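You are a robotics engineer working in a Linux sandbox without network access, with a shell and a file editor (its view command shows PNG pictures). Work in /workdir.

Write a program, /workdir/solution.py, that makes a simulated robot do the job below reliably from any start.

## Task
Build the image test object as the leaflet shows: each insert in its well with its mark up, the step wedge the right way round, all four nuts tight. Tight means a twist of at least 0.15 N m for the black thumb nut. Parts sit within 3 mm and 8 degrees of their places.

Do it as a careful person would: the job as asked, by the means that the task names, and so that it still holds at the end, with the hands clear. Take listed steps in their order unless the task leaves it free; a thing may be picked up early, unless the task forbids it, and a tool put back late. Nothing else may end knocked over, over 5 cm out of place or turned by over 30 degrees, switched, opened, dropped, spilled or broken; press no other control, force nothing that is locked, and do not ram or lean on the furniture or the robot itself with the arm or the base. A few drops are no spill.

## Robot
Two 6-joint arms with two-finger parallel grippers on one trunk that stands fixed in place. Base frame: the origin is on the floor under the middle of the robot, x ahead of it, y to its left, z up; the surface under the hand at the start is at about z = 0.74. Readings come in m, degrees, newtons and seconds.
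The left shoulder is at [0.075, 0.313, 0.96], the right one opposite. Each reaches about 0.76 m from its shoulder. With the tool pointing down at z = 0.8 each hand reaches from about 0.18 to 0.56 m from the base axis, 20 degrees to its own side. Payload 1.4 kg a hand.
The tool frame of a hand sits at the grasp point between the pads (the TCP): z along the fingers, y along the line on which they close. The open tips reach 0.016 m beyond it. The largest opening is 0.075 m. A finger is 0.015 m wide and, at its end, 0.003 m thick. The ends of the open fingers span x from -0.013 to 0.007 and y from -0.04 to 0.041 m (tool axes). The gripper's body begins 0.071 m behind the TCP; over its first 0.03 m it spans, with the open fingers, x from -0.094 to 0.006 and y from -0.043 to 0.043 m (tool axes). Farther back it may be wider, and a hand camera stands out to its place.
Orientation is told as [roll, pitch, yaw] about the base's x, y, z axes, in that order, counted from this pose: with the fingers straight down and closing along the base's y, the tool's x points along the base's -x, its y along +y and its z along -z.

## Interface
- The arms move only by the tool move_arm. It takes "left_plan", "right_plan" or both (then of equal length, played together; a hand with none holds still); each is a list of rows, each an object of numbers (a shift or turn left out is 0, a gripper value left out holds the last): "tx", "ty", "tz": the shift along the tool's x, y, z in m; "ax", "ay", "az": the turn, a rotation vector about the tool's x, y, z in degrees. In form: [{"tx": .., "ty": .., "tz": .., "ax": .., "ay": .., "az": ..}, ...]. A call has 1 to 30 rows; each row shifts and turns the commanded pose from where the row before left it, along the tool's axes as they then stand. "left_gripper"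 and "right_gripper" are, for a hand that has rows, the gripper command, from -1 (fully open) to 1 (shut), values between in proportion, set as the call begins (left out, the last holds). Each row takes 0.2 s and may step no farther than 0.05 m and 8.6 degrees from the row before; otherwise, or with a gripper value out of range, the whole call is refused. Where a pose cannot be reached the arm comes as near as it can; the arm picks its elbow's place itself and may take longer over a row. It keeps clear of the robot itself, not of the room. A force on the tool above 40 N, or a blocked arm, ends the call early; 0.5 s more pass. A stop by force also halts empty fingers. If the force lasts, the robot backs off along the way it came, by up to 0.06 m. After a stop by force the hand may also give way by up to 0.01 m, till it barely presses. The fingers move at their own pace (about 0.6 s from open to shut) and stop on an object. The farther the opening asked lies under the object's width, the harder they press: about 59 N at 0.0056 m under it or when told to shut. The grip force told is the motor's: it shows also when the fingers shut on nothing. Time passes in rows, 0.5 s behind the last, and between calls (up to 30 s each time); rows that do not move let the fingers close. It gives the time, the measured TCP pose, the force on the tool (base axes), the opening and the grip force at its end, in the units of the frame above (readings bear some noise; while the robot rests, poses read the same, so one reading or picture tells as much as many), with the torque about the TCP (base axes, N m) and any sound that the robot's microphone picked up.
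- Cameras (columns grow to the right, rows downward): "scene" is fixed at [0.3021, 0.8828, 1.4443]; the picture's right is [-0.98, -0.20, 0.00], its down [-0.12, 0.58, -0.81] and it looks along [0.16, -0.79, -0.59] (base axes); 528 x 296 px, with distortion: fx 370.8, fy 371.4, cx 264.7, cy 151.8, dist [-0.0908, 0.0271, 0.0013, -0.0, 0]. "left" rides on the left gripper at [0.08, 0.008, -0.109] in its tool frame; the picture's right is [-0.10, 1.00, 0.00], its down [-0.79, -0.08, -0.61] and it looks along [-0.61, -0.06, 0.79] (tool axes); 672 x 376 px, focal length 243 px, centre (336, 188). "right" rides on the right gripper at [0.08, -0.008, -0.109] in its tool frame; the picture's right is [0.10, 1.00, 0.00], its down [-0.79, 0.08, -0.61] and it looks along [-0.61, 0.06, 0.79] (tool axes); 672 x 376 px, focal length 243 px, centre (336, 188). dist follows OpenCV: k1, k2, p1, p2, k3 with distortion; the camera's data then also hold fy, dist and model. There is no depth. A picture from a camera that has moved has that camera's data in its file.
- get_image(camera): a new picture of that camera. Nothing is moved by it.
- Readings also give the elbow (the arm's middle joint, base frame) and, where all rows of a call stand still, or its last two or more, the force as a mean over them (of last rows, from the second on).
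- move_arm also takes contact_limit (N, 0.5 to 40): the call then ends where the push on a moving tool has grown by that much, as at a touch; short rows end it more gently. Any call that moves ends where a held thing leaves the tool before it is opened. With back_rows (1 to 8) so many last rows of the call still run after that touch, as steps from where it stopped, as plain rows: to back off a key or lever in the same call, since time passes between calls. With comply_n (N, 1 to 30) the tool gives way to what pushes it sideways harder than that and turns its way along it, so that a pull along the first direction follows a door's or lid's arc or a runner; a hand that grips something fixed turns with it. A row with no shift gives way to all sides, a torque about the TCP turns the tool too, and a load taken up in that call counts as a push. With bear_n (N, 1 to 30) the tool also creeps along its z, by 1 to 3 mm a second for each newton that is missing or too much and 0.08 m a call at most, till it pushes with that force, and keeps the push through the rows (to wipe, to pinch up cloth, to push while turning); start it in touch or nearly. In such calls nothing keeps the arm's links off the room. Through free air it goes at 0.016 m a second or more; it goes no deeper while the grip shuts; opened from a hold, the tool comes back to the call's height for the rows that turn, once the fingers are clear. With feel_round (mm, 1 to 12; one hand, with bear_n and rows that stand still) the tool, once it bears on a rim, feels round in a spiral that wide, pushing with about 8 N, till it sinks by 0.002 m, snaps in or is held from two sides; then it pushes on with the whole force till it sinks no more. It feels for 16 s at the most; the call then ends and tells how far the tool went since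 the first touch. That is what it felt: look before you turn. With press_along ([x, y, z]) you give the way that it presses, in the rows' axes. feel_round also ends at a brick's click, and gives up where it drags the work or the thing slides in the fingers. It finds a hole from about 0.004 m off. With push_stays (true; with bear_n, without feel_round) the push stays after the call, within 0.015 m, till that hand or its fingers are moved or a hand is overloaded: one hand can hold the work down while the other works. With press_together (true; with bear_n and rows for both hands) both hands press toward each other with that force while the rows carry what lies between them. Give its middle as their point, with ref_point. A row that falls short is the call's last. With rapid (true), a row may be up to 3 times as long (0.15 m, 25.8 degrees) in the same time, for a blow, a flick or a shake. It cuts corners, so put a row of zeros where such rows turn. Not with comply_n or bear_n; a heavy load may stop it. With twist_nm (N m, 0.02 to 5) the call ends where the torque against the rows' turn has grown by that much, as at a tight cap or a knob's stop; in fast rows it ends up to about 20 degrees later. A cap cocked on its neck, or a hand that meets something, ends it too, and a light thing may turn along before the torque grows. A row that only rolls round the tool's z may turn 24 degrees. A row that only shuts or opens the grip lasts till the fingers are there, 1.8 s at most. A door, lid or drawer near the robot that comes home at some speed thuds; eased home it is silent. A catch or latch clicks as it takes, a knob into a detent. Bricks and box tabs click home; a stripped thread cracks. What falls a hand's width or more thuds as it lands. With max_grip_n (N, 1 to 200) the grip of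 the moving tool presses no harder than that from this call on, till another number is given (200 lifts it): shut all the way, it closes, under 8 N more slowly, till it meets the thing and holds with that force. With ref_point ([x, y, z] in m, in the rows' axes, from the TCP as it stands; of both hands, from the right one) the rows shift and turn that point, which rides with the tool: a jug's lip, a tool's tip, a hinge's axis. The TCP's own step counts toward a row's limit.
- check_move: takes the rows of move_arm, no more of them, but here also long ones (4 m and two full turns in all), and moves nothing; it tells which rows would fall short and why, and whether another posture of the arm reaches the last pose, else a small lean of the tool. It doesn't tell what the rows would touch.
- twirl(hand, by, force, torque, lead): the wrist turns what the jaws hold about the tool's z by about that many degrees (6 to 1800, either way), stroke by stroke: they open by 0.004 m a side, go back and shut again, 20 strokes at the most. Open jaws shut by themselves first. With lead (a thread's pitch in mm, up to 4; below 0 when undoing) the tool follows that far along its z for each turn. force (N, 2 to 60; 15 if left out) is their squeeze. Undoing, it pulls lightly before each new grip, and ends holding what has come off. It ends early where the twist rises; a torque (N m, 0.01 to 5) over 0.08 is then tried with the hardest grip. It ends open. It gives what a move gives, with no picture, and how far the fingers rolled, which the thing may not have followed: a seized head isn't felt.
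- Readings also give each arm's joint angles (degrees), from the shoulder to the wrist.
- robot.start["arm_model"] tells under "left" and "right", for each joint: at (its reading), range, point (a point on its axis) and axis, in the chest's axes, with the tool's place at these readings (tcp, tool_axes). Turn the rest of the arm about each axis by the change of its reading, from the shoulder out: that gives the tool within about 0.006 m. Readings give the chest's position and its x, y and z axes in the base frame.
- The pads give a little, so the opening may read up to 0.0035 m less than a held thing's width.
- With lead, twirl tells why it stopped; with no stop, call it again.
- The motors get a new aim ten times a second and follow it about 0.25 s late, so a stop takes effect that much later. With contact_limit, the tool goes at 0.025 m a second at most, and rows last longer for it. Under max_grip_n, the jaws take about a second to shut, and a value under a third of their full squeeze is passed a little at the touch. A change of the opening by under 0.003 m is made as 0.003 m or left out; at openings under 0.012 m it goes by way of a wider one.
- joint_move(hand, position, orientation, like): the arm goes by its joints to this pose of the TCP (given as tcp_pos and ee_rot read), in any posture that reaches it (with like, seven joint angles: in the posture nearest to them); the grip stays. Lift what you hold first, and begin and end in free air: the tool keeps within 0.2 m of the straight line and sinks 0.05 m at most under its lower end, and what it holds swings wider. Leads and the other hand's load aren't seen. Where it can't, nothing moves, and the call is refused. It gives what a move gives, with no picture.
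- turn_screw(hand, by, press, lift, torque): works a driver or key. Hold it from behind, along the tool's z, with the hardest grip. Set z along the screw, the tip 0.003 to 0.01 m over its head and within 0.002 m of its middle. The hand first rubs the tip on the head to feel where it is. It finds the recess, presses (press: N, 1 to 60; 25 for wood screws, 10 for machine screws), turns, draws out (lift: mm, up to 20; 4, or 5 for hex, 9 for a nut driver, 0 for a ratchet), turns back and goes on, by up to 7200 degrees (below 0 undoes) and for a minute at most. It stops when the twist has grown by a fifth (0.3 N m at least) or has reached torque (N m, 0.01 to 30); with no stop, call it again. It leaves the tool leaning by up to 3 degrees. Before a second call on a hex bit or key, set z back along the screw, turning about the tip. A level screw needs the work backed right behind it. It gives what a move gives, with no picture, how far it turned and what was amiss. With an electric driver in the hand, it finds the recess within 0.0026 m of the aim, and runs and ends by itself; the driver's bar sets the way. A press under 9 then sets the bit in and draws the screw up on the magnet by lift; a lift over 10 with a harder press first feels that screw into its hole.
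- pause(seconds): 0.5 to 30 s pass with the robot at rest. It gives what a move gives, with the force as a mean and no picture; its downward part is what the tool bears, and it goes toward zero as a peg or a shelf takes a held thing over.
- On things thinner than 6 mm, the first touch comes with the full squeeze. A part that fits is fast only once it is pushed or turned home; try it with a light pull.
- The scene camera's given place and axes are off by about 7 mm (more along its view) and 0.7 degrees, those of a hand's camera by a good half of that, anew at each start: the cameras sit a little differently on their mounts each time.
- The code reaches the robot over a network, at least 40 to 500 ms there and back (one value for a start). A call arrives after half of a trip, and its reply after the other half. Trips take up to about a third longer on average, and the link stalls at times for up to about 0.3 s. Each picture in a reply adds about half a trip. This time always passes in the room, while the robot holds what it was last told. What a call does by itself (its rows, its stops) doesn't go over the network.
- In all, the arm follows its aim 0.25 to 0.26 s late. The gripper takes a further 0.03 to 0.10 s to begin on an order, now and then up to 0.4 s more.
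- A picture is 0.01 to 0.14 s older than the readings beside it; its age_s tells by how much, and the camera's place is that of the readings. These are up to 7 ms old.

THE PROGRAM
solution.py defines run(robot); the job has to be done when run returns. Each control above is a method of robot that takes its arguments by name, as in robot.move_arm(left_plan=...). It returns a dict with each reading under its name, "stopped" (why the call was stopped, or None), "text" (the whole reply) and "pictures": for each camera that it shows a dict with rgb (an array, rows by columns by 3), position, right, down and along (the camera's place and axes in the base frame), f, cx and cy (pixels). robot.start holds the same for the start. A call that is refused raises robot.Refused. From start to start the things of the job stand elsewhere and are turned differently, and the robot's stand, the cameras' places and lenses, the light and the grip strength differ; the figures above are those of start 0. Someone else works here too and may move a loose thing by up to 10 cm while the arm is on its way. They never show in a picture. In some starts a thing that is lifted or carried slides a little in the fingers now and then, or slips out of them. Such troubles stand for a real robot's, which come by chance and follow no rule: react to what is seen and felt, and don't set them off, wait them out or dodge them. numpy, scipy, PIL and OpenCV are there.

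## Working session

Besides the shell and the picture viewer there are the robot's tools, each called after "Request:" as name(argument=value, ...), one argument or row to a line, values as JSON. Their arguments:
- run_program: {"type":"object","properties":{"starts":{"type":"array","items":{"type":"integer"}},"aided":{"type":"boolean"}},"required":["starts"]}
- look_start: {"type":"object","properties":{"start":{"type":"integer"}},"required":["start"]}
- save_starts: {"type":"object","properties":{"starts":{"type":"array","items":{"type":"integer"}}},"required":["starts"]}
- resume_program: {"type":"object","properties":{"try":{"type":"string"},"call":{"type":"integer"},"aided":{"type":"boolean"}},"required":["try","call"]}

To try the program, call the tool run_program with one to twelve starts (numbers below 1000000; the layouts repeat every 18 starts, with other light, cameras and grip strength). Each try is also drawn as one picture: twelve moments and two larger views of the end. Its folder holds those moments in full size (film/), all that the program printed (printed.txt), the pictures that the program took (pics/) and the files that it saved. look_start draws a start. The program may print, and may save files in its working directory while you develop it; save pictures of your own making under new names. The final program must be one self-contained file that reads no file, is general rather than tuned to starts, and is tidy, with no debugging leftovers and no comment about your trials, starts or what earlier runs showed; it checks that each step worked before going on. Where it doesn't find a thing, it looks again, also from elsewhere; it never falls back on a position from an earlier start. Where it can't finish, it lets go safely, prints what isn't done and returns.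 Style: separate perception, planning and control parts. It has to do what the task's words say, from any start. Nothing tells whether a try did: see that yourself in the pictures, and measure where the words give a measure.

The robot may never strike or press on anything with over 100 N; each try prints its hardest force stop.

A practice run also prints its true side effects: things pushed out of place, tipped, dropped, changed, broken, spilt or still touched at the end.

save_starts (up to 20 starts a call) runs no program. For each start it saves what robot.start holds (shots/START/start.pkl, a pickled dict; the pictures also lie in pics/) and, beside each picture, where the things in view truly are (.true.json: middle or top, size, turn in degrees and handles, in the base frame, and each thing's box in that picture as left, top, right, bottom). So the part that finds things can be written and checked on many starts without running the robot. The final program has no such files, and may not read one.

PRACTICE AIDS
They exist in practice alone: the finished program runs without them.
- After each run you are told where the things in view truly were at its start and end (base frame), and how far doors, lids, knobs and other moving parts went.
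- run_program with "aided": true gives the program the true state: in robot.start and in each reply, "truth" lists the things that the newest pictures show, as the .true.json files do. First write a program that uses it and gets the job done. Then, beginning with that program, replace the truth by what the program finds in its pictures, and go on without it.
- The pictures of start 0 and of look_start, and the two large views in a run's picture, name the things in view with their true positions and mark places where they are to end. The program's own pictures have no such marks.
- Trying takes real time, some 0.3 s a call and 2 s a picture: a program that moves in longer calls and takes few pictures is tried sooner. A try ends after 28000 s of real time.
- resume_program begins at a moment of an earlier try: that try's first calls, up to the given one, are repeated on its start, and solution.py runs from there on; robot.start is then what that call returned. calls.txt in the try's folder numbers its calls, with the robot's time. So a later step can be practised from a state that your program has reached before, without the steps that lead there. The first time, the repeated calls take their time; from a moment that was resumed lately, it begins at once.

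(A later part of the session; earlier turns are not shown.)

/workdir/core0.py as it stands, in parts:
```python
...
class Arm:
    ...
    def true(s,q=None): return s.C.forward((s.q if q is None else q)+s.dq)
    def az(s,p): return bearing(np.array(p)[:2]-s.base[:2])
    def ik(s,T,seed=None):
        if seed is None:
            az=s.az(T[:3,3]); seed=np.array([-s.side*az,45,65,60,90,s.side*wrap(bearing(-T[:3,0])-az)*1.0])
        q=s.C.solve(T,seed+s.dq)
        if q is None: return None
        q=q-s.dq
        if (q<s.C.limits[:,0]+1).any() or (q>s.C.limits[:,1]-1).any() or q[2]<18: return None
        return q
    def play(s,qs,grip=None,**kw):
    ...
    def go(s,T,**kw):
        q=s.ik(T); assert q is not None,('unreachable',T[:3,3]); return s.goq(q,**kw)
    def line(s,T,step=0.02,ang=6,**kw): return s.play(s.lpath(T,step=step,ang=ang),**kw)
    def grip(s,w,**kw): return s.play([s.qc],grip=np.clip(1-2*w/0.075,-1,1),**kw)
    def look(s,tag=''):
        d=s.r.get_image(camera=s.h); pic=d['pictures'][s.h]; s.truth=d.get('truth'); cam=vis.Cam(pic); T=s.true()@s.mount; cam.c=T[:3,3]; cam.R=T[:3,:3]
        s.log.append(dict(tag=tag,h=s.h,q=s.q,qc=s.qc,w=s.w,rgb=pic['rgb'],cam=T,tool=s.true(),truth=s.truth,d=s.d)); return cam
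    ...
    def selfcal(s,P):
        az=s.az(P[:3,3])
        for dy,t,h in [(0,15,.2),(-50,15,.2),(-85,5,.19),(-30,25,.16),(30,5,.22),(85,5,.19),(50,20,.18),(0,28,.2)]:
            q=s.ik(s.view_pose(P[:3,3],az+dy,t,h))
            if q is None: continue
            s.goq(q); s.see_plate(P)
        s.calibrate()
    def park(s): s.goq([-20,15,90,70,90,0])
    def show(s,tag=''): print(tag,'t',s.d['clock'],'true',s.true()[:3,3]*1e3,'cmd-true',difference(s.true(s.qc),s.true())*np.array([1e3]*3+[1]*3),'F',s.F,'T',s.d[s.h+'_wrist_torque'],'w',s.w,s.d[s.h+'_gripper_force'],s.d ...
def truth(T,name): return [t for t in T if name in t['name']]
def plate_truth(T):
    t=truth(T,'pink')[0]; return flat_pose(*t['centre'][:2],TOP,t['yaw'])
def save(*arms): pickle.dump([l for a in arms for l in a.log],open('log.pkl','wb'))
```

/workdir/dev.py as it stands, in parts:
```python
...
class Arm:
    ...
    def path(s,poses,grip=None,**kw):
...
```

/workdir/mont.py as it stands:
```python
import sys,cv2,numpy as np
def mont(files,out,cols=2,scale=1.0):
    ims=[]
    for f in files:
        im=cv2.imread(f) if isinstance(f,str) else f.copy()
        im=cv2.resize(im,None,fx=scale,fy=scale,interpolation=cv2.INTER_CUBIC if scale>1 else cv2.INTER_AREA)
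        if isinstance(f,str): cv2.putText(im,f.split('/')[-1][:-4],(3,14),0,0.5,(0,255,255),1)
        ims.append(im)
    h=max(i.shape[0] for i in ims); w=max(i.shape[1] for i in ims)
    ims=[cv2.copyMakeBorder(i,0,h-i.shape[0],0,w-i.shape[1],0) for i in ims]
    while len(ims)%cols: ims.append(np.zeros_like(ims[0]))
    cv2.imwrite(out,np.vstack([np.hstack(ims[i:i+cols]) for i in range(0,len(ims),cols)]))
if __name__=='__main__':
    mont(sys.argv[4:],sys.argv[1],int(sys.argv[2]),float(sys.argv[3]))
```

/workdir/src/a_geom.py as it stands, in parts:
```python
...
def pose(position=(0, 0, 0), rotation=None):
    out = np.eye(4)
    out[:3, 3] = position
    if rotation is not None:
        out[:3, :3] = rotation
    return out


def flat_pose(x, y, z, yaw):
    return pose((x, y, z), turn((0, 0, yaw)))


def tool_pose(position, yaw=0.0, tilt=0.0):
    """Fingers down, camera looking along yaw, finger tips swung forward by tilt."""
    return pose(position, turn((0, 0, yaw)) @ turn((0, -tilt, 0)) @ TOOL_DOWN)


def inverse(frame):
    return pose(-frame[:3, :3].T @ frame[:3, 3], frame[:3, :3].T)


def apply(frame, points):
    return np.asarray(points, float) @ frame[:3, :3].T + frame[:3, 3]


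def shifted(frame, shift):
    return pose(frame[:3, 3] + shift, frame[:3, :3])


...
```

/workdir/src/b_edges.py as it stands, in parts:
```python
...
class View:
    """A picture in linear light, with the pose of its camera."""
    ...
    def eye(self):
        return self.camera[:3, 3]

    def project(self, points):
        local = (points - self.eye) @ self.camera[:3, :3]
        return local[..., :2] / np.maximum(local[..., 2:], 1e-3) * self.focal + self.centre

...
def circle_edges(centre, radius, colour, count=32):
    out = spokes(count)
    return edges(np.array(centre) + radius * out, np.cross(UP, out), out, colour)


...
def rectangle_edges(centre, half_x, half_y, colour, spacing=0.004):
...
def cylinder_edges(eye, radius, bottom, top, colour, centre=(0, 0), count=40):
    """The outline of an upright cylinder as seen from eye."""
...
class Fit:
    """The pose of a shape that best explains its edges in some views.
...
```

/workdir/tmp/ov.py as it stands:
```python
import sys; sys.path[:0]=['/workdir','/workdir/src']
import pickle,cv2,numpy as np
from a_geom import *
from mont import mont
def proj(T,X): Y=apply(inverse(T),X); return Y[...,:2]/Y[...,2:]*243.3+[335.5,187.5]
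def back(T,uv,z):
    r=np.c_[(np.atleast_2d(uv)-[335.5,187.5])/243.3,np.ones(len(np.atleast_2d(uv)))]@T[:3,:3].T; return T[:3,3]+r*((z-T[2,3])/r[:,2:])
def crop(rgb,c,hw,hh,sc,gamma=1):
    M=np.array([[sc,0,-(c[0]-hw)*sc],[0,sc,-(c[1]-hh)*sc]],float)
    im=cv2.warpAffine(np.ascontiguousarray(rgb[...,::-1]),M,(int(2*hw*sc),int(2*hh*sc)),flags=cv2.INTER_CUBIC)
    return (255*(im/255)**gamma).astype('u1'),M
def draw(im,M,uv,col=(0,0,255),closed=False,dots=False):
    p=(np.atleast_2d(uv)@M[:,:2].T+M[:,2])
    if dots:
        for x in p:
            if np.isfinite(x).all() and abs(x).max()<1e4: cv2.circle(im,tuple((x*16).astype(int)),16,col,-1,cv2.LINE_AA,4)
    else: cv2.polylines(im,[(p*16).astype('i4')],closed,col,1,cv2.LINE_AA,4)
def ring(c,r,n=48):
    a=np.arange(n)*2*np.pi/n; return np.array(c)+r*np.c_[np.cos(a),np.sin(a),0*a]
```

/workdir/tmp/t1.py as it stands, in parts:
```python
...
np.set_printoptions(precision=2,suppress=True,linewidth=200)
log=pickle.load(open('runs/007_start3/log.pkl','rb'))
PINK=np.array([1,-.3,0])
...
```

View /workdir/tmp/m.png

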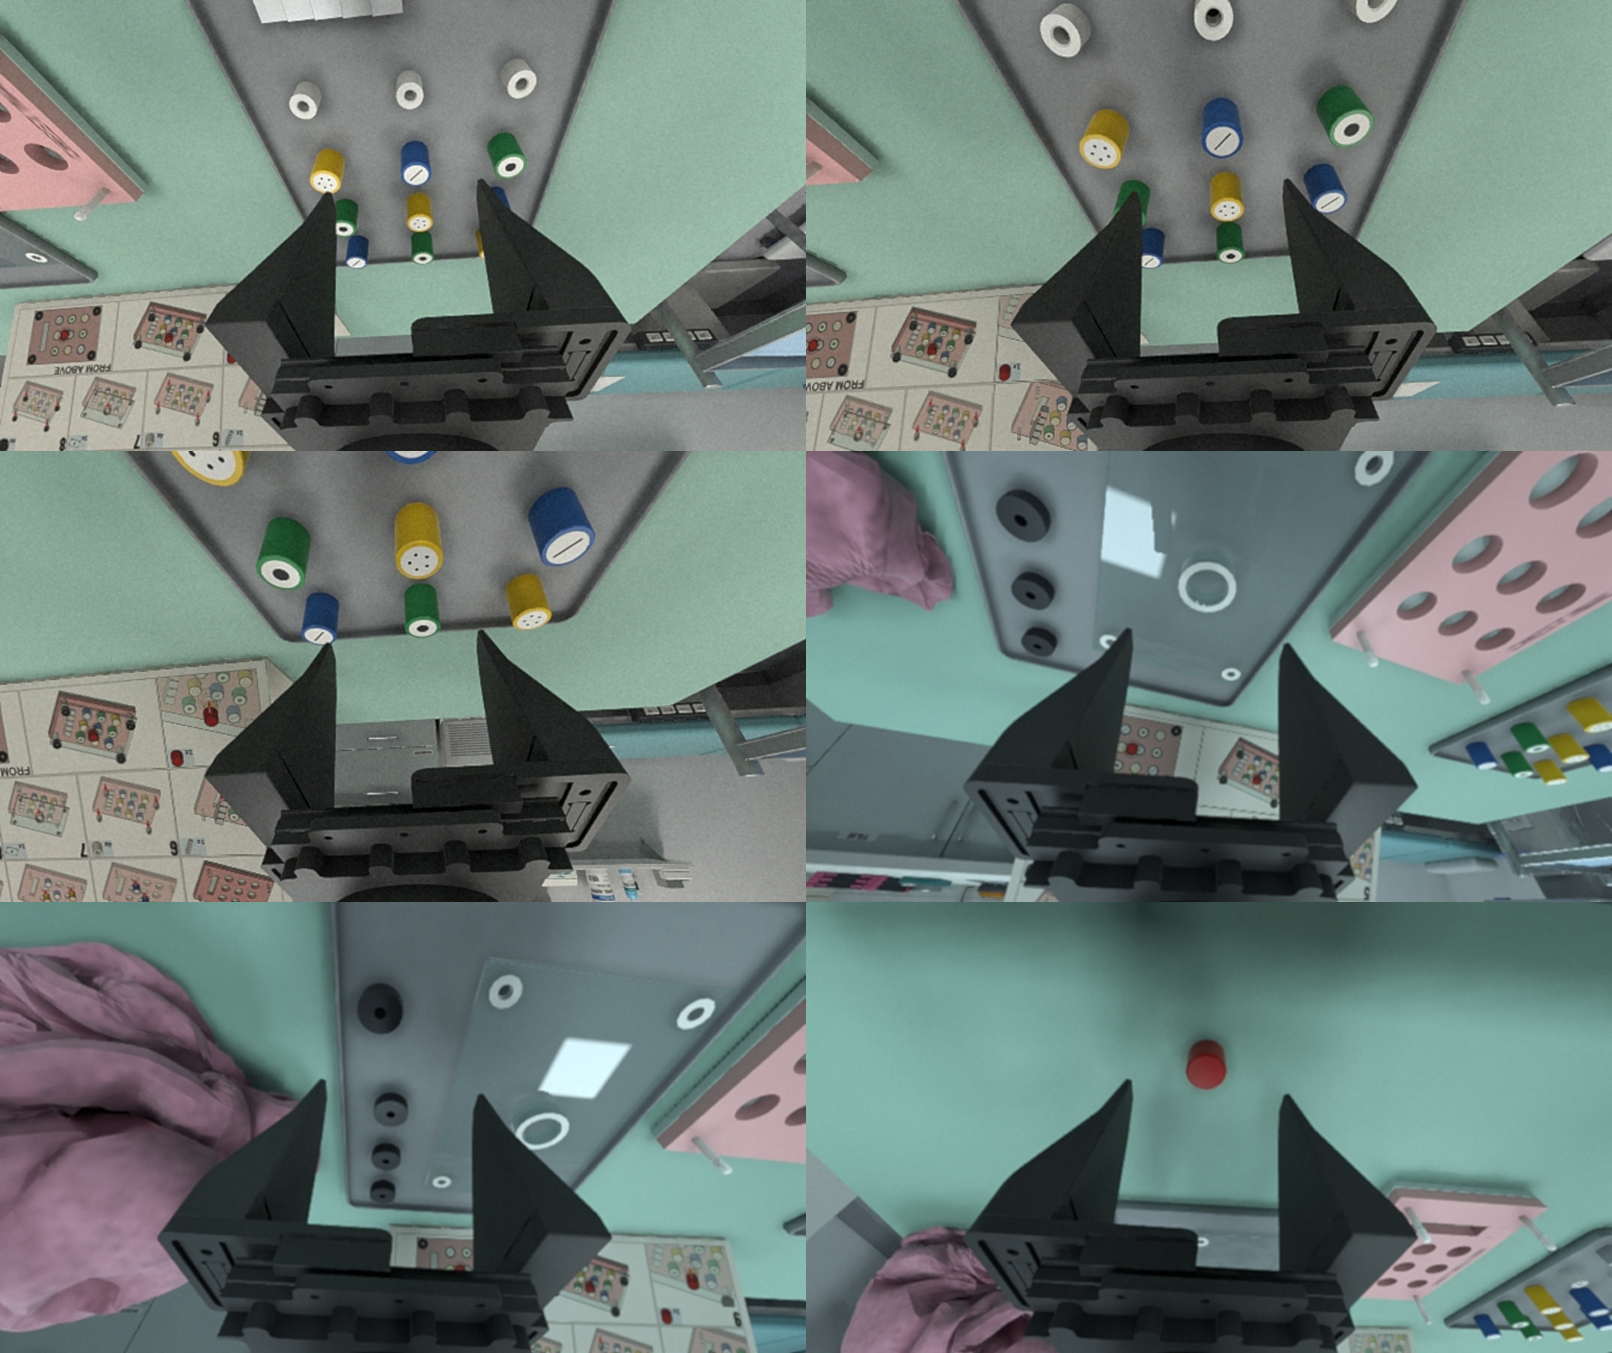

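```bash
cd /workdir && python3 -c "
import json
for s in (3,):
  for t in json.load(open('shots/%d/pics/000_scene.true.json'%s))['things']: print(t)
for s in range(18):
  T=json.load(open('shots/%d/pics/000_scene.true.json'%s))['things']
  print(s,[(t['name'][:9],[round(x,3) for x in t['centre'][:2]],round(t['yaw'])) for t in T if any(k in t['name'] for k in ('pink ins','wedge','clear','plug'))])
" | cut -c1-330; cat runs/007_start3/printed.txt | tail -50 | cut -c1-220; cat vis.py
```

```text
{'name': 'pink insert plate', 'centre': [0.456, -0.005, 0.766], 'size': [0.2, 0.135, 0.051], 'yaw': 179.0, 'tilt': 0, 'foot_top_z': [0.74, 0.791], 'box': [248, 152, 320, 203]}
{'name': 'blue fibre insert', 'centre': [0.545, 0.29, 0.758], 'size': [0.022, 0.022, 0.028], 'yaw': -90.0, 'tilt': 0, 'foot_top_z': [0.744, 0.772], 'box': [274, 112, 281, 121]}
{'name': 'yellow speck insert', 'centre': [0.649, 0.356, 0.758], 'size': [0.022, 0.022, 0.028], 'yaw': -90.0, 'tilt': 0, 'foot_top_z': [0.744, 0.772], 'box': [293, 98, 298, 106]}
{'name': 'green mass insert', 'centre': [0.597, 0.224, 0.758], 'size': [0.022, 0.022, 0.028], 'yaw': -90.0, 'tilt': 0, 'foot_top_z': [0.744, 0.772], 'box': [293, 120, 299, 129]}
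{'name': 'green mass insert', 'centre': [0.649, 0.29, 0.758], 'size': [0.022, 0.022, 0.028], 'yaw': -90.0, 'tilt': 0, 'foot_top_z': [0.744, 0.772], 'box': [298, 106, 305, 115]}
{'name': 'blue fibre insert', 'centre': [0.597, 0.356, 0.758], 'size': [0.022, 0.022, 0.028], 'yaw': -90.0, 'tilt': 0, 'foot_top_z': [0.744, 0.772], 'box': [281, 100, 287, 108]}
{'name': 'yellow speck insert', 'centre': [0.545, 0.224, 0.758], 'size': [0.022, 0.022, 0.028], 'yaw': -90.0, 'tilt': 0, 'foot_top_z': [0.744, 0.772], 'box': [281, 122, 287, 131]}
{'name': 'yellow speck insert', 'centre': [0.597, 0.29, 0.758], 'size': [0.022, 0.022, 0.028], 'yaw': -90.0, 'tilt': 0, 'foot_top_z': [0.744, 0.772], 'box': [287, 109, 293, 118]}
{'name': 'green mass insert', 'centre': [0.545, 0.356, 0.758], 'size': [0.022, 0.022, 0.028], 'yaw': -90.0, 'tilt': 0, 'foot_top_z': [0.744, 0.772], 'box': [269, 102, 274, 111]}
{'name': 'blue fibre insert', 'centre': [0.649, 0.224, 0.758], 'size': [0.022, 0.022, 0.028], 'yaw': -90.0, 'tilt': 0, 'foot_top_z': [0.744, 0.772], 'box': [306, 117, 312, 126]}
{'name': 'step wedge', 'centre': [0.441, 0.254, 0.758], 'size': [0.016, 0.072, 0.028], 'yaw': 0.0, 'tilt': 0, 'foot_top_z': [0.744, 0.772], 'box': [253, 130, 260, 136]}
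{'name': 'clear cover plate', 'centre': [0.545, -0.176, 0.753], 'size': [0.2, 0.135, 0.019], 'yaw': 0.0, 'tilt': 0, 'foot_top_z': [0.744, 0.763], 'box': [292, 187, 370, 242]}
{'name': 'red contrast plug', 'centre': [0.253, -0.242, 0.751], 'size': [0.024, 0.024, 0.022], 'yaw': 144.0, 'tilt': 0, 'foot_top_z': [0.74, 0.762], 'box': [237, 256, 247, 267]}
{'name': 'white spacer', 'centre': [0.493, 0.356, 0.753], 'size': [0.016, 0.016, 0.018], 'yaw': -90.0, 'tilt': 0, 'foot_top_z': [0.744, 0.762]}
{'name': 'white spacer', 'centre': [0.493, 0.29, 0.753], 'size': [0.016, 0.016, 0.018], 'yaw': -90.0, 'tilt': 0, 'foot_top_z': [0.744, 0.762]}
{'name': 'white spacer', 'centre': [0.493, 0.224, 0.753], 'size': [0.016, 0.016, 0.018], 'yaw': -90.0, 'tilt': 0, 'foot_top_z': [0.744, 0.762], 'box': [268, 127, 273, 134]}
0 [('pink inse', [0.534, 0.039], 111), ('step wedg', [0.441, 0.254], 0), ('clear cov', [0.545, -0.176], 0), ('red contr', [0.282, -0.231], 0)]
1 [('pink inse', [0.485, 0.086], -144), ('step wedg', [0.441, 0.304], 0), ('clear cov', [0.54, -0.125], -2), ('red contr', [0.243, -0.199], -148)]
2 [('pink inse', [0.537, 0.061], -179), ('step wedg', [0.441, 0.254], 0), ('clear cov', [0.529, -0.175], 5), ('red contr', [0.436, -0.292], -85)]
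3 [('pink inse', [0.456, -0.005], 179), ('step wedg', [0.441, 0.254], 0), ('clear cov', [0.545, -0.176], 0), ('red contr', [0.253, -0.242], 144)]
4 [('pink inse', [0.463, 0.134], 98), ('step wedg', [0.441, 0.354], 0), ('clear cov', [0.556, -0.079], -4), ('red contr', [0.35, -0.17], -40)]
5 [('pink inse', [0.462, -0.017], 108), ('step wedg', [0.441, 0.204], 0), ('clear cov', [0.545, -0.226], 0), ('red contr', [0.282, -0.229], 0)]
6 [('pink inse', [0.504, 0.044], -93), ('step wedg', [0.446, 0.243], -1), ('clear cov', [0.561, -0.168], -1), ('red contr', [0.33, -0.184], 27)]
7 [('pink inse', [0.478, -0.064], -81), ('step wedg', [0.441, 0.154], 0), ('clear cov', [0.545, -0.276], 0), ('red contr', [0.319, -0.384], 58)]
8 [('pink inse', [0.457, -0.084], -162), ('step wedg', [0.446, 0.123], 4), ('clear cov', [0.545, -0.276], 0), ('red contr', [0.304, -0.333], -118)]
9 [('pink inse', [0.467, -0.003], -78), ('step wedg', [0.441, 0.204], 0), ('clear cov', [0.551, -0.211], -2), ('red contr', [0.444, -0.315], -92)]
10 [('pink inse', [0.45, -0.059], 86), ('step wedg', [0.441, 0.154], 0), ('clear cov', [0.55, -0.277], 3), ('red contr', [0.323, -0.352], -147)]
11 [('pink inse', [0.472, 0.034], -105), ('step wedg', [0.441, 0.254], 0), ('clear cov', [0.545, -0.176], 0), ('red contr', [0.345, -0.203], 143)]
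12 [('pink inse', [0.477, 0.081], 33), ('step wedg', [0.441, 0.301], 0), ('clear cov', [0.545, -0.126], 0), ('red contr', [0.42, -0.255], 78)]
13 [('pink inse', [0.485, 0.04], -101), ('step wedg', [0.437, 0.255], -2), ('clear cov', [0.545, -0.176], 0), ('red contr', [0.357, -0.199], -97)]
14 [('pink inse', [0.454, -0.053], 90), ('step wedg', [0.441, 0.154], 0), ('clear cov', [0.545, -0.276], 0), ('red contr', [0.392, -0.306], -173)]
15 [('pink inse', [0.494, -0.076], -93), ('step wedg', [0.441, 0.154], 0), ('clear cov', [0.545, -0.281], -3), ('red contr', [0.307, -0.36], -179)]
16 [('pink inse', [0.508, 0.04], -106), ('step wedg', [0.445, 0.246], 1), ('clear cov', [0.545, -0.176], 0), ('red contr', [0.33, -0.315], 53)]
17 [('pink inse', [0.491, 0.016], 161), ('step wedg', [0.441, 0.204], 0), ('clear cov', [0.537, -0.2], 0), ('red contr', [0.357, -0.276], 29)]
right cal [-0.    0.32  0.44 -1.58 -0.33 -0.72 -1.57  2.67  1.9   0.23 -0.17 -0.39] rms [0.48 0.7  0.58 0.34 0.38 1.03] plate [459.5  -2.6 756. ] 179.24
left cal [-0.   -0.11  1.04  1.69  2.24  0.46  0.19 -0.43 -2.48  0.15  0.18 -0.08] rms [0.46 0.37 0.64 0.47 0.46 0.94] plate [449.52   0.38 756.  ] 178.92
 t 74.6 true [462.21   0.41 789.  ] cmd-true [-0.02  2.13 -7.55  0.51  0.68  0.38] F [ 1.3 -1.6  1.4] T [0.03, 0.04, -0.01] w 0.0 44.5 None
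 t 76.6 true [463.45  -0.07 766.09] cmd-true [ -1.26   2.61 -10.64   0.52   0.66   0.31] F [-1.   1.8  3.8] T [0.03, 0.08, -0.02] w 0.0 44.9 None
drag t 78.4 true [455.96  -4.7  766.99] cmd-true [-28.65   2.14 -11.54   1.68   5.33  -0.85] F [ 7.8 -1.8  2. ] T [0.03, 0.07, -0.07] w 0.0 45.1 None
[0.456, -0.005, 0.766] 179.0 0
drag t 80.2 true [437.   -10.45 770.9 ] cmd-true [-44.57   2.8  -15.44   1.74   8.48  -1.94] F [ 6.7 -0.2  1.3] T [0.03, -0.01, -0.02] w 0.0 44.9 None
[0.441, -0.008, 0.766] 178.0 0
drag t 82.0 true [401.92 -24.63 777.37] cmd-true [-44.37  11.88 -21.91   3.     9.65  -1.74] F [ 6.  -2.   5.8] T [-0.02, -0.06, 0.01] w 0.0 44.6 None
[0.422, -0.011, 0.766] 178.0 0
drag t 83.8 true [363.25 -32.78 777.68] cmd-true [-40.59  14.94 -22.22   3.85   8.31  -1.62] F [ 4.7 -0.8  4.7] T [0.08, -0.14, -0.02] w 0.0 44.2 None
[0.42, -0.012, 0.766] 178.0 0
left cal [-0.   -0.21  1.42  1.49  2.26  0.59 -0.13 -0.64 -3.24  0.11  0.17 -0.09] rms [0.66 0.47 0.6  0.51 0.54 1.23] plate [413.3  -7.  756. ] 177.78
plain true-goal [ 0.05 -2.41  7.35] [-0.34 -0.56 -0.25] true-model [-0.28 -1.01  0.04] qc-q [-0.1   1.07 -0.26 -0.1  -0.01 -0.04]
plain true-goal [-2.5  -0.61  4.01] [-0.04 -0.25 -0.24] true-model [-0.3  -1.08 -0.12] qc-q [-0.14  1.13 -1.14  0.29 -0.04 -0.09]
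plain true-goal [-2.01 -1.03  3.51] [-0.01 -0.23 -0.23] true-model [-0.19 -1.11 -0.12] qc-q [-0.15  0.92 -0.86  0.19 -0.04 -0.09]
plain true-goal [-1.42  0.1  -1.45] [ 0.25  0.09 -0.23] true-model [ 0.35 -0.18 -0.54] qc-q [-0.13  0.11 -0.43  0.14 -0.03  0.03]
plain true-goal [-2.47 -0.19 -0.51] [ 0.27  0.08 -0.23] true-model [-0.26 -1.21 -0.34] qc-q [-0.1   0.39 -0.77  0.22 -0.06 -0.06]
plain true-goal [ 0.28 -0.39  2.98] [-0.18 -0.43 -0.21] true-model [ 0.49 -0.4   0.  ] qc-q [-0.04  0.85 -0.88  0.56 -0.04  0.11]
dither1 true-goal [-1.59  1.59 -2.8 ] [ 0.5   0.45 -0.26] true-model [ 0.57  0.11 -0.22] qc-q [-0.06 -0.14 -0.36 -0.03 -0.03  0.13]
dither1 true-goal [ 0.35  0.78 -0.81] [0.34 0.2  0.03] true-model [ 0.69 -0.   -0.43] qc-q [ 0.03 -0.11  0.12 -0.26 -0.04 -0.03]
dither1 true-goal [-1.08  0.54 -0.41] [ 0.22  0.13 -0.02] true-model [ 0.26 -0.38 -0.57] qc-q [-0.03  0.28 -0.48  0.08 -0.07 -0.16]
dither1 true-goal [-0.42  0.85 -3.19] [ 0.21  0.22 -0.05] true-model [ 0.69  0.14 -0.44] qc-q [-0.   -0.16 -0.36  0.28  0.08  0.06]
dither1 true-goal [-1.47  1.77 -4.41] [ 0.28  0.37 -0.14] true-model [ 0.82  0.37 -0.8 ] qc-q [-0.04 -0.05 -0.77  0.45  0.07  0.11]
dither1 true-goal [-2.33  1.77 -6.79] [ 0.57  0.62 -0.21] true-model [ 0.28 -0.02 -0.87] qc-q [-0.03 -0.45 -0.58  0.35  0.04  0.04]
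dither2 true-goal [-0.1  -0.04 -3.46] [ 0.19  0.09 -0.24] true-model [ 0.26 -0.39 -0.49] qc-q [ 0.   -0.22 -0.3   0.44  0.02  0.07]
dither2 true-goal [-0.43  0.37 -2.73] [ 0.13  0.23 -0.22] true-model [ 0.39 -0.03 -0.63] qc-q [ 0.02 -0.07 -0.38  0.35  0.18  0.12]
dither2 true-goal [ 1.   -0.29  0.4 ] [-0.16  0.01 -0.07] true-model [ 0.78  0.56 -0.45] qc-q [ 0.02  0.16 -0.1   0.19  0.23  0.05]
dither2 true-goal [-1.99  0.11 -4.39] [ 0.29  0.35 -0.14] true-model [ 0.29 -0.5  -0.76] qc-q [-0.09 -0.23 -0.45  0.26  0.09 -0.08]
dither2 true-goal [ 0.31 -0.19 -1.28] [-0.    0.18 -0.11] true-model [ 0.77  0.03 -0.45] qc-q [-0.   -0.08 -0.05  0.07  0.17  0.06]
dither2 true-goal [-1.21  0.05 -2.91] [ 0.21  0.34 -0.37] true-model [ 0.82  0.29 -0.83] qc-q [-0.14 -0.12 -0.27  0.12  0.17  0.16]
approach true-goal [-1.63 -2.56  2.18] [ 0.13 -0.31 -0.39] true-model [-0.37 -1.02 -0.18] qc-q [-0.32  0.38 -0.15 -0.04 -0.23 -0.05]
approach true-goal [-1.32 -4.38  4.82] [ 0.08 -0.56 -0.25] true-model [-0.34 -0.78 -0.21] qc-q [-0.51  0.43  0.4  -0.44 -0.38 -0.36]
approach true-goal [-1.94 -3.88  3.41] [-0.09 -0.25  0.08] true-model [-0.31 -0.99 -0.09] qc-q [-0.37  0.48 -0.07 -0.07 -0.07 -0.59]
approach true-goal [-0.04 -3.96  4.85] [-0.17 -0.36 -0.32] true-model [-0.36 -0.82 -0.2 ] qc-q [-0.25  0.36  0.52 -0.4   0.01 -0.11]
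approach true-goal [-1.45 -2.66 -0.31] [ 0.25 -0.21 -0.05] true-model [-0.41 -0.48 -0.66] qc-q [-0.33  0.03  0.03  0.1  -0.23 -0.38]
approach true-goal [-0.8  -3.51  5.83] [-0.04 -0.53 -0.16] true-model [-0.26 -0.91  0.09] qc-q [-0.34  0.7   0.05 -0.23 -0.24 -0.27]
import numpy as np, cv2
from kin import *
class Cam:
    def __init__(s,pic):
        s.img=pic['rgb'].astype('f4'); s.c=np.array(pic['position'],float)
        s.R=Rot.from_matrix(np.array([pic['right'],pic['down'],pic['along']]).T).as_matrix()
        s.f=pic['f']; s.pp=np.array([pic['cx'],pic['cy']],float)-0.5
    def proj(s,X):
        Y=(X-s.c)@s.R; return Y[...,:2]/np.maximum(Y[...,2:],1e-3)*s.f+s.pp
    def ray(s,uv):
        uv=np.asarray(uv,float); n=(uv-s.pp)/s.f
        return np.concatenate([n,np.ones(n.shape[:-1]+(1,))],-1)@s.R.T
    def back(s,uv,z):
        r=s.ray(uv); return s.c+r*((z-s.c[2])/r[...,2:])
def samp(im,uv,border=np.nan):
    sh=uv.shape[:-1]; m=uv.reshape(sh[0],-1,2).astype('f4')
    o=cv2.remap(im,m,None,cv2.INTER_LINEAR,borderMode=cv2.BORDER_CONSTANT,borderValue=(border,)*4)
    return o.reshape(sh+im.shape[2:])
def circle(c,r,n=32):
    a=np.arange(n)*2*np.pi/n; e=np.c_[np.cos(a),np.sin(a),0*a]
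    return np.array(c)+r*e,e
def rect(c,hx,hy,d=0.004,m=0.003):
    P=[];N=[]
    for sg in(1,-1):
        for t in np.arange(-hy+m,hy-m+1e-9,d): P.append([sg*hx,t,0]);N.append([sg,0,0])
        for t in np.arange(-hx+m,hx-m+1e-9,d): P.append([t,sg*hy,0]);N.append([0,sg,0])
    return np.array(P)+c,np.array(N,float)
def plate_edges(g):
    P=[];N=[]
    for i in range(3):
        for j in range(3):
            p,n=circle([g['x0']+(i-1)*g['px'],(j-1)*g['py'],0],g['r']);P.append(p);N.append(-n)
    p,n=rect([g['sx'],0,0],g['shx'],g['shy']);P.append(p);N.append(-n)
    p,n=rect([0,0,0],g['hx'],g['hy']);P.append(p);N.append(n)
    return np.vstack(P),np.vstack(N)
def normals2d(cam,P,N):
    t=np.cross([0,0,1.],N); uv=cam.proj(P); d=cam.proj(P+1e-4*t)-uv
    n=np.c_[d[:,1],-d[:,0]]; n/=np.linalg.norm(n,axis=1)[:,None]+1e-12
    n*=np.sign(((cam.proj(P+1e-4*N)-uv)*n).sum(1))[:,None]
    return uv,n
def find_edges(im,uv,n,k):
    s=np.arange(-k-1,k+1.01,0.5)
    pr=samp(im,uv[:,None]+s[None,:,None]*n[:,None])
    g=np.nan_to_num(pr[:,:-2]-pr[:,2:]); s=s[1:-1]
    i=np.argmax((g*np.exp(-0.5*(s/(1.0*k))**2))[:,1:-1],1)+1; r=np.arange(len(g))
    a,b,c=g[r,i-1],g[r,i],g[r,i+1]; den=a-2*b+c
    ok=(b>=a)&(b>=c)&(den<0)&np.isfinite(pr).all(1)
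    off=s[i]+0.25*(a-c)/np.where(ok,den,-1)
    return uv+off[:,None]*n,np.where(ok,b,0)
```

```bash
cd /workdir && cat > solution.py <<'EOF'
import sys; sys.path.insert(0,'/workdir')
from core0 import *
BAND=np.array([0.6,1.0,0.8,0.7,0.7,0.6])
def dither(A,T):
    q=A.ik(T,A.qc); A.play([q+BAND*1.3*(1-i/20)*(-1)**(i//2) for i in range(21)])
def near(A,name,p):
    c=[t for t in truth(A.truth,name)]
    if not c: return None
    t=min(c,key=lambda t:np.linalg.norm(np.array(t['centre'])[:2]-np.array(p)[:2])); return t['centre'],t['yaw'],t['tilt']
def run(robot):
    L,R=Arm(robot,'left'),Arm(robot,'right')
    try:
        R.park(); P0=plate_truth(robot.start['truth']); L.selfcal(P0); P=L.plate
        off=P[:3,3]-P0[:3,3]
        p=np.array([0.545,0.224,0.764])+off
        T=tool_pose(p,L.az(p),15)
        L.go(shifted(T,[0,0,.06]),grip=1-2*.045/.075); L.look('pre')
        L.line(shifted(T,[0,0,.025])); dither(L,shifted(T,[0,0,.025])); L.look('pre'); L.line(T,step=0.005); L.look('at'); L.show('at')
        L.grip(0,max_grip_n=20); L.show('shut'); L.look('held'); print(near(L,'yellow',p))
        L.line(shifted(T,[0,0,.06])); L.show('up'); L.look('held'); print(near(L,'yellow',p))
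        w=apply(P,[-0.016,0,0]); T=tool_pose(w+[0,0,0.02],L.az(w),15)
        L.go(shifted(T,[0,0,.05])); L.look('held'); L.line(shifted(T,[0,0,.012])); dither(L,shifted(T,[0,0,.012])); L.show('over'); L.look('over'); print(near(L,'yellow',w))
    finally: save(L,R)
EOF
```

```text
(no output)
```

Request:
run_program(
  starts=[3],
  aided=true,
)

```text
start 3: the program ran to its end; ended at 47 s after 31 calls; force stops 0; side effects: ip speck is still touched; picture: runs/008_start3/film.png
truly, at the start (base frame, m): pink insert plate middle [0.456, -0.005, 0.766], turned 179.0 degrees; blue fibre insert middle [0.545, 0.29, 0.758], turned -90.0 degrees; yellow speck insert middle [0.649, 0.356, 0.758], turned -90.0 degrees; green mass insert middle [0.597, 0.224, 0.758], turned -90.0 degrees; green mass insert middle [0.649, 0.29, 0.758], turned -90.0 degrees; blue fibre insert middle [0.597, 0.356, 0.758], turned -90.0 degrees; yellow speck insert middle [0.545, 0.224, 0.758], turned -90.0 degrees; yellow speck insert middle [0.597, 0.29, 0.758], turned -90.0 degrees; green mass insert middle [0.545, 0.356, 0.758], turned -90.0 degrees; blue fibre insert middle [0.649, 0.224, 0.758], turned -90.0 degrees; step wedge middle [0.441, 0.254, 0.758], turned 0.0 degrees; clear cover plate middle [0.545, -0.176, 0.753], turned 0.0 degrees; red contrast plug middle [0.253, -0.242, 0.751], turned 144.0 degrees; white spacer middle [0.493, 0.356, 0.753], turned -90.0 degrees; white spacer middle [0.493, 0.29, 0.753], turned -90.0 degrees; white spacer middle [0.493, 0.224, 0.753], turned -90.0 degrees
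truly, at the end (base frame, m): pink insert plate middle [0.456, -0.005, 0.766], turned 179.0 degrees; yellow speck insert middle [0.467, -0.002, 0.779], turned -119.0 degrees; step wedge middle [0.441, 0.254, 0.758], turned 0.0 degrees; clear cover plate middle [0.545, -0.176, 0.753], turned 0.0 degrees; red contrast plug middle [0.253, -0.242, 0.751], turned 144.0 degrees; white spacer middle [0.493, 0.224, 0.753], turned -90.0 degrees; white spacer middle [0.441, 0.356, 0.753], turned -90.0 degrees; black thumb nut middle [0.649, -0.284, 0.751], turned -90.0 degrees; black thumb nut middle [0.597, -0.284, 0.751], turned -90.0 degrees; black thumb nut middle [0.545, -0.284, 0.751], turned -90.0 degrees; black thumb nut middle [0.474, -0.295, 0.751], turned 95.0 degrees; cover tray middle [0.545, -0.21, 0.746], turned -90.0 degrees; pink patient top middle [0.557, -0.453, 0.784], its own corners (two of the hem, then the upper outer ends) [[0.566, -0.547, 0.744], [0.538, -0.443, 0.742], [0.686, -0.534, 0.752], [0.498, -0.522, 0.741]], the middle of its top edge [0.59, -0.343, 0.744], 12% lying open; insert tray middle [0.545, 0.29, 0.746], turned -90.0 degrees; test object leaflet middle [0.82, -0.059, 0.873], turned -88.0 degrees
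left cal [-0.   -0.22  1.15  1.67  2.22  0.4   0.25 -0.61 -2.17  0.18  0.15 -0.04] rms [0.68 0.46 0.52 0.52 0.75 1.22] plate [448.63  -0.   756.  ] 178.74
at t 34.5 true [540.83 228.11 771.58] cmd-true [-3.2   0.88 -7.58  0.21  0.6   0.15] F [0.3 0.3 1.6] T [-0.02, 0.04, -0.04] w 0.045 0.1 None
shut t 37.0 true [539.79 227.83 768.1 ] cmd-true [-2.17  1.17 -4.1   0.27  0.57  0.08] F [-0.1  0.9  1.3] T [-0.02, -0.03, 0.02] w 0.021 17.6 None
([0.544, 0.222, 0.758], -92.0, 1)
up t 38.6 true [533.41 229.55 814.68] cmd-true [ 4.22 -0.55  9.32  0.02 -1.01  0.08] F [-0.3  0.2 -2.2] T [-0.05, -0.04, 0.0] w 0.021 16.7 None
([0.537, 0.223, 0.804], -92.0, 2)
over t 47.0 true [464.57  -0.4  789.53] cmd-true [ 0.05  0.05 -1.53  0.14  0.19 -0.1 ] F [ 0.1 -1.3 -0.8] T [0.01, 0.02, -0.01] w 0.021 17.1 None
([0.467, -0.002, 0.779], -119.0, 0)
```

```bash
cd /workdir && cat > show.py <<'EOF'
import sys,pickle; sys.path[:0]=['/workdir','/workdir/tmp']
from ov import *
run,tags=sys.argv[1],sys.argv[2].split(',')
hw,hh,sc,cols=[float(x) for x in (sys.argv[3] if len(sys.argv)>3 else '120,90,2,4').split(',')]
L=pickle.load(open(run+'/log.pkl','rb')); ims=[]
for i,l in enumerate(L):
    if l['tag'] in tags:
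        im,M=crop(l['rgb'],(336,150) if hw<300 else (336,188),hw,hh,sc,0.8); cv2.putText(im,'%d %s'%(i,l['tag']),(3,14),0,0.5,(0,0,255),1); ims.append(im)
mont(ims,'/workdir/tmp/m.png',int(cols),1)
EOF
python3 show.py runs/008_start3 pre,at,held,over 110,100,2.2,4
```

```text
(no output)
```

View /workdir/tmp/m.png

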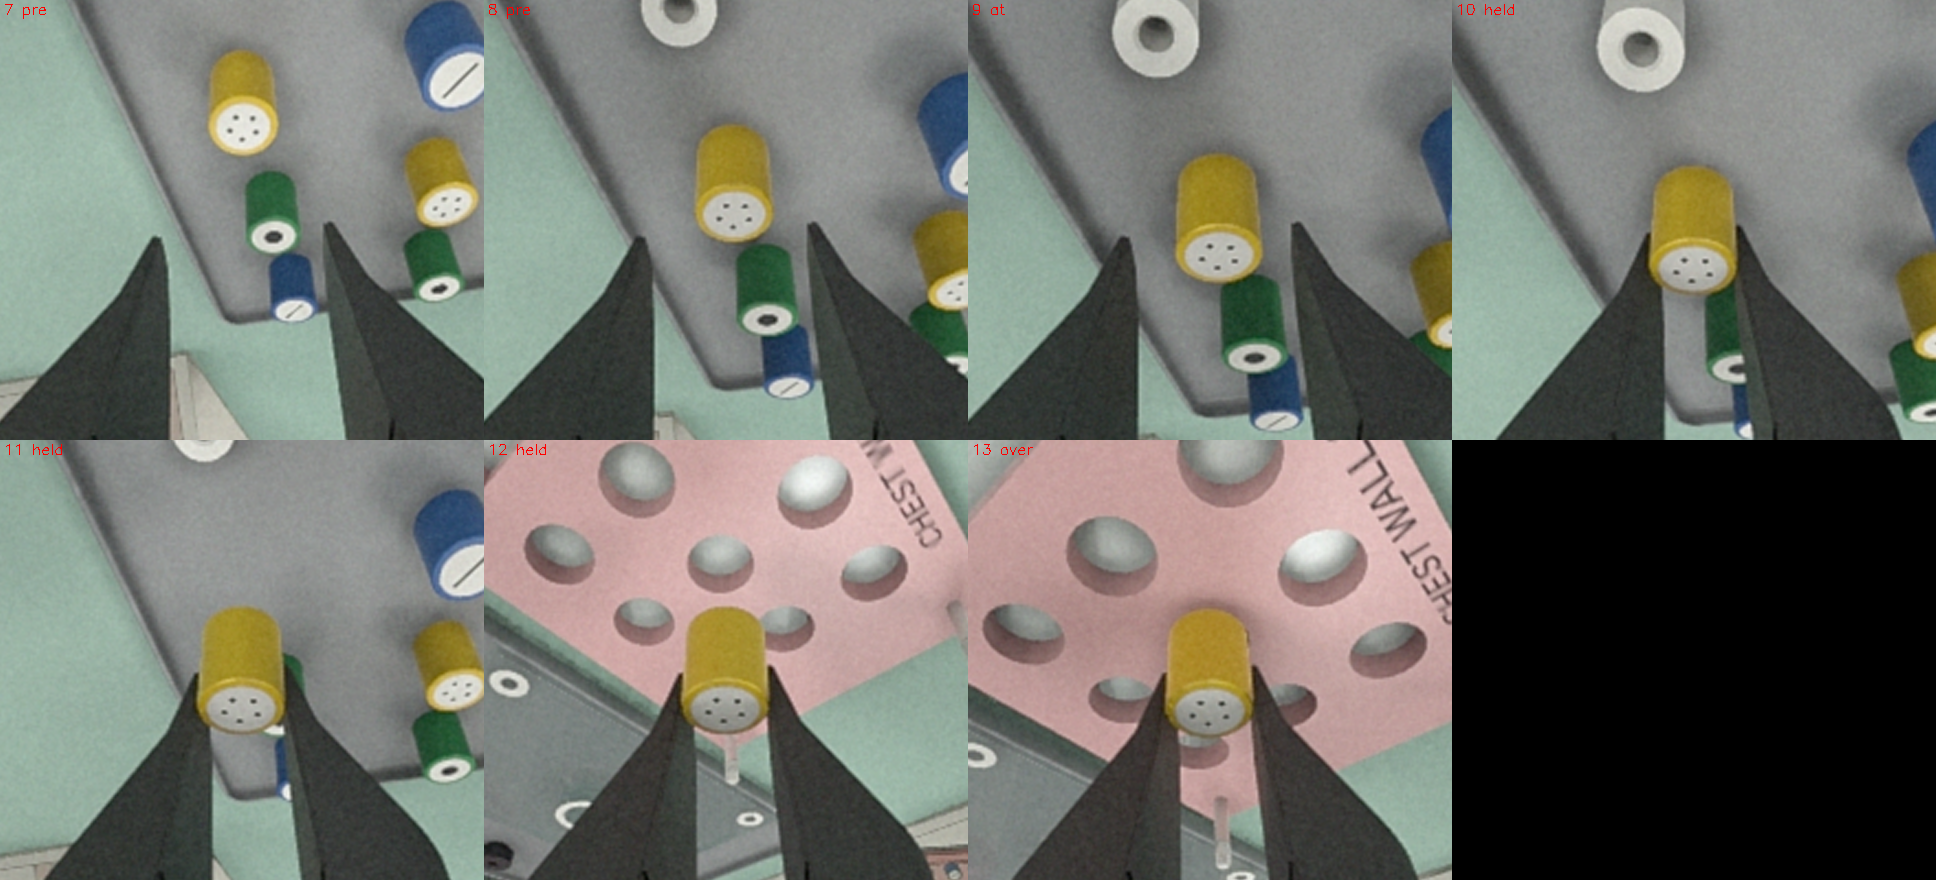

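```bash
cd /workdir && cat > tmp/t1.py <<'EOF'
import sys; sys.path[:0]=['/workdir','/workdir/src','/workdir/tmp']
from ov import *
import b_edges
from b_edges import *
b_edges.GAMMA=2.6
np.set_printoptions(precision=2,suppress=True,linewidth=200)
L=pickle.load(open('runs/008_start3/log.pkl','rb'))
def view(l): return View(dict(rgb=l['rgb'],f=243.3,cx=336,cy=188),l['cam'])
ims=[]
Y=(0.5,0.5,-1.2)
for i in (8,9):
    l=L[i]; v=view(l)
    g=flat_pose(0.545-0.007,0.224+0.004,0.744,0)
    shape=lambda eye: np.vstack([circle_edges((0,0,.028),.009,(0,0,1)),cylinder_edges(eye,.011,0.0005,.0275,Y)])
    f=Fit([v],shape,g,[.005,.005,.002,.01,.01,.01],reaches=(10,6,4,2.5,2))
    print(f.pose[:3,3]*1e3,f.quality,f.deviation[:3]*1e3)
    c=v.project(apply(f.pose,[0,0,.014])); im,M=crop(l['rgb'],c,30,38,12,0.8)
    m=f.matches[0]; draw(im,M,m.found,(0,0,255),dots=True); draw(im,M,v.project(apply(f.pose,m.local)),(255,0,0),dots=True); ims.append(im)
    print(f.misses)
mont(ims,'tmp/m.png',2,1)
EOF
python3 tmp/t1.py
```

```text
[535.75 231.16 737.46] 0.72 [0.32 0.09 0.39]
[ 1.01  1.34  1.16  1.    1.26  1.26  1.05  1.    0.96  1.05  1.02  0.75  0.84  0.62  0.9   0.61  0.26  0.21  0.51  0.55  0.58  0.51  0.45  0.99  0.75  0.86  0.75  0.94  0.91  0.68  0.75  0.58 -0.14
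 -0.22 -0.19 -0.2  -0.04  0.03  0.17 -0.39  0.05  0.13  0.14  0.38  0.21  0.21  0.12  0.01  0.12  0.1  -0.15  0.38  0.09  0.07  0.41  0.3   0.25  0.15  0.35  0.32 -0.01 -0.    0.05 -0.05 -0.22 -0.01
  0.08  0.02 -0.04  0.01  0.12  0.01 -0.15 -0.13 -0.1  -0.09 -0.1  -0.09 -0.08 -0.06 -0.15 -0.28 -0.17  0.08 -0.19 -0.36 -0.33 -0.43 -0.43 -0.25 -0.12 -0.05 -0.43 -0.4  -0.21 -0.05 -0.02 -0.31  0.68
  1.02]
[534.66 231.42 744.01] 0.3020837400102309 [0.49 0.13 0.52]
[ 1.84 -2.24  1.03  0.5   0.25 -0.98 -1.34  2.52  2.57 -0.31 -1.86 -2.34 -2.33 -0.33 -1.44 -1.23 -1.   -1.56  2.65 -2.37  0.08  2.56  2.51  0.52  1.06  1.32  1.78  1.96  1.37  1.78  0.41 -0.47 -0.34
 -0.05 -0.93 -1.89 -0.87 -0.63  0.55  0.1   0.59 -2.33  0.5   1.09 -1.84 -0.38 -2.36 -2.38 -1.36 -0.06  0.39  0.58 -0.36  2.12 -2.14  2.18 -0.44 -0.44 -2.22  2.48  2.5   1.26  2.24  0.55  0.08 -1.71
 -0.61 -0.34 -0.6  -0.34 -0.19 -0.44  0.36 -0.49 -0.32 -0.34 -0.3  -0.2  -0.14 -0.1   0.22  0.07 -0.02  0.07  1.29  2.52 -0.28 -0.06  0.02  0.52 -0.24 -0.1   0.    0.52  1.02  1.02  0.46  0.58  1.52
  2.52]
```

View /workdir/tmp/m.png

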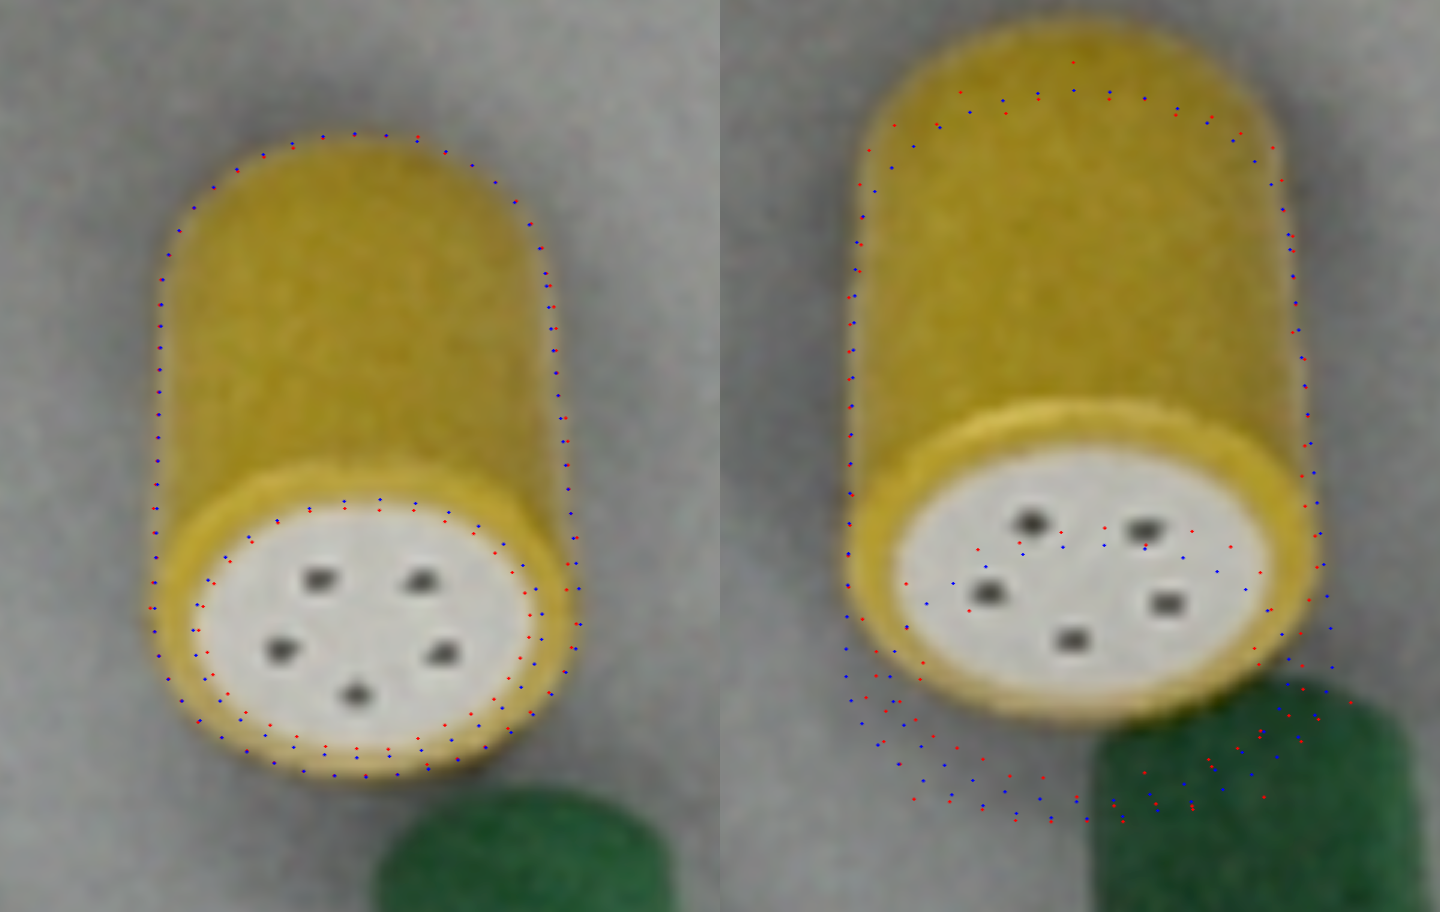

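```bash
cd /workdir && cat > tmp/t2.py <<'EOF'
import sys; sys.path[:0]=['/workdir','/workdir/src','/workdir/tmp']
from ov import *
import b_edges
from b_edges import *
b_edges.GAMMA=2.6
np.set_printoptions(precision=2,suppress=True,linewidth=200)
PINK=(1,-.3,0)
rows=[circle_edges((-.016+.038*i,.038*j,0),.0115,PINK,24) for i in(-1,0,1) for j in(-1,0,1)]+[rectangle_edges((.05925,0,0),.00875,.03675,PINK)]
rows=np.vstack(rows); rows[:,6:9]*=-1
PL=np.vstack([rows,rectangle_edges((0,0,0),.1,.0675,PINK)])
def view(l,cam=None): return View(dict(rgb=l['rgb'],f=243.3,cx=336,cy=188),l['cam'] if cam is None else cam)
def platecam(l):
    v=view(l,l['pnp']); f=Fit([v],lambda e:PL,np.eye(4),[.01]*3+[3]*3,reaches=(3,2,2)); return inverse(f.pose)@l['pnp'],f
if __name__=='__main__':
  L=pickle.load(open('runs/007_start3/log.pkl','rb'))+pickle.load(open('runs/008_start3/log.pkl','rb'))
  ims=[]
  for i,l in enumerate(L):
    if 'pnp' not in l or l['h']!='left': continue
    T,f=platecam(l)
    for sx in(1,-1):
      for sy in(1,-1):
        s=np.array([.085*sx,.053*sy,0]); uv=proj(T,s+[0,0,.01]); d=np.linalg.norm(T[:3,3]-s); 
        if 50<uv[0]<620 and 40<uv[1]<160 and d<0.19 and np.linalg.norm((T[:3,3]-s)[:2])>0.06 and len(ims)<8:
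            im,M=crop(l['rgb'],uv,45,45,5,0.8)
            for z in (0,.035): draw(im,M,proj(T,ring(s+[0,0,z],.003)),closed=True)
            for z in (0,-.010,-.016): draw(im,M,proj(T,np.array([[.1,.0675,z],[-.1,.0675,z],[-.1,-.0675,z],[.1,-.0675,z]])),(255,0,0),closed=True)
            ims.append(im)
  mont(ims,'tmp/m.png',4,1)
EOF
python3 tmp/t2.py
```

```text
(no output)
```

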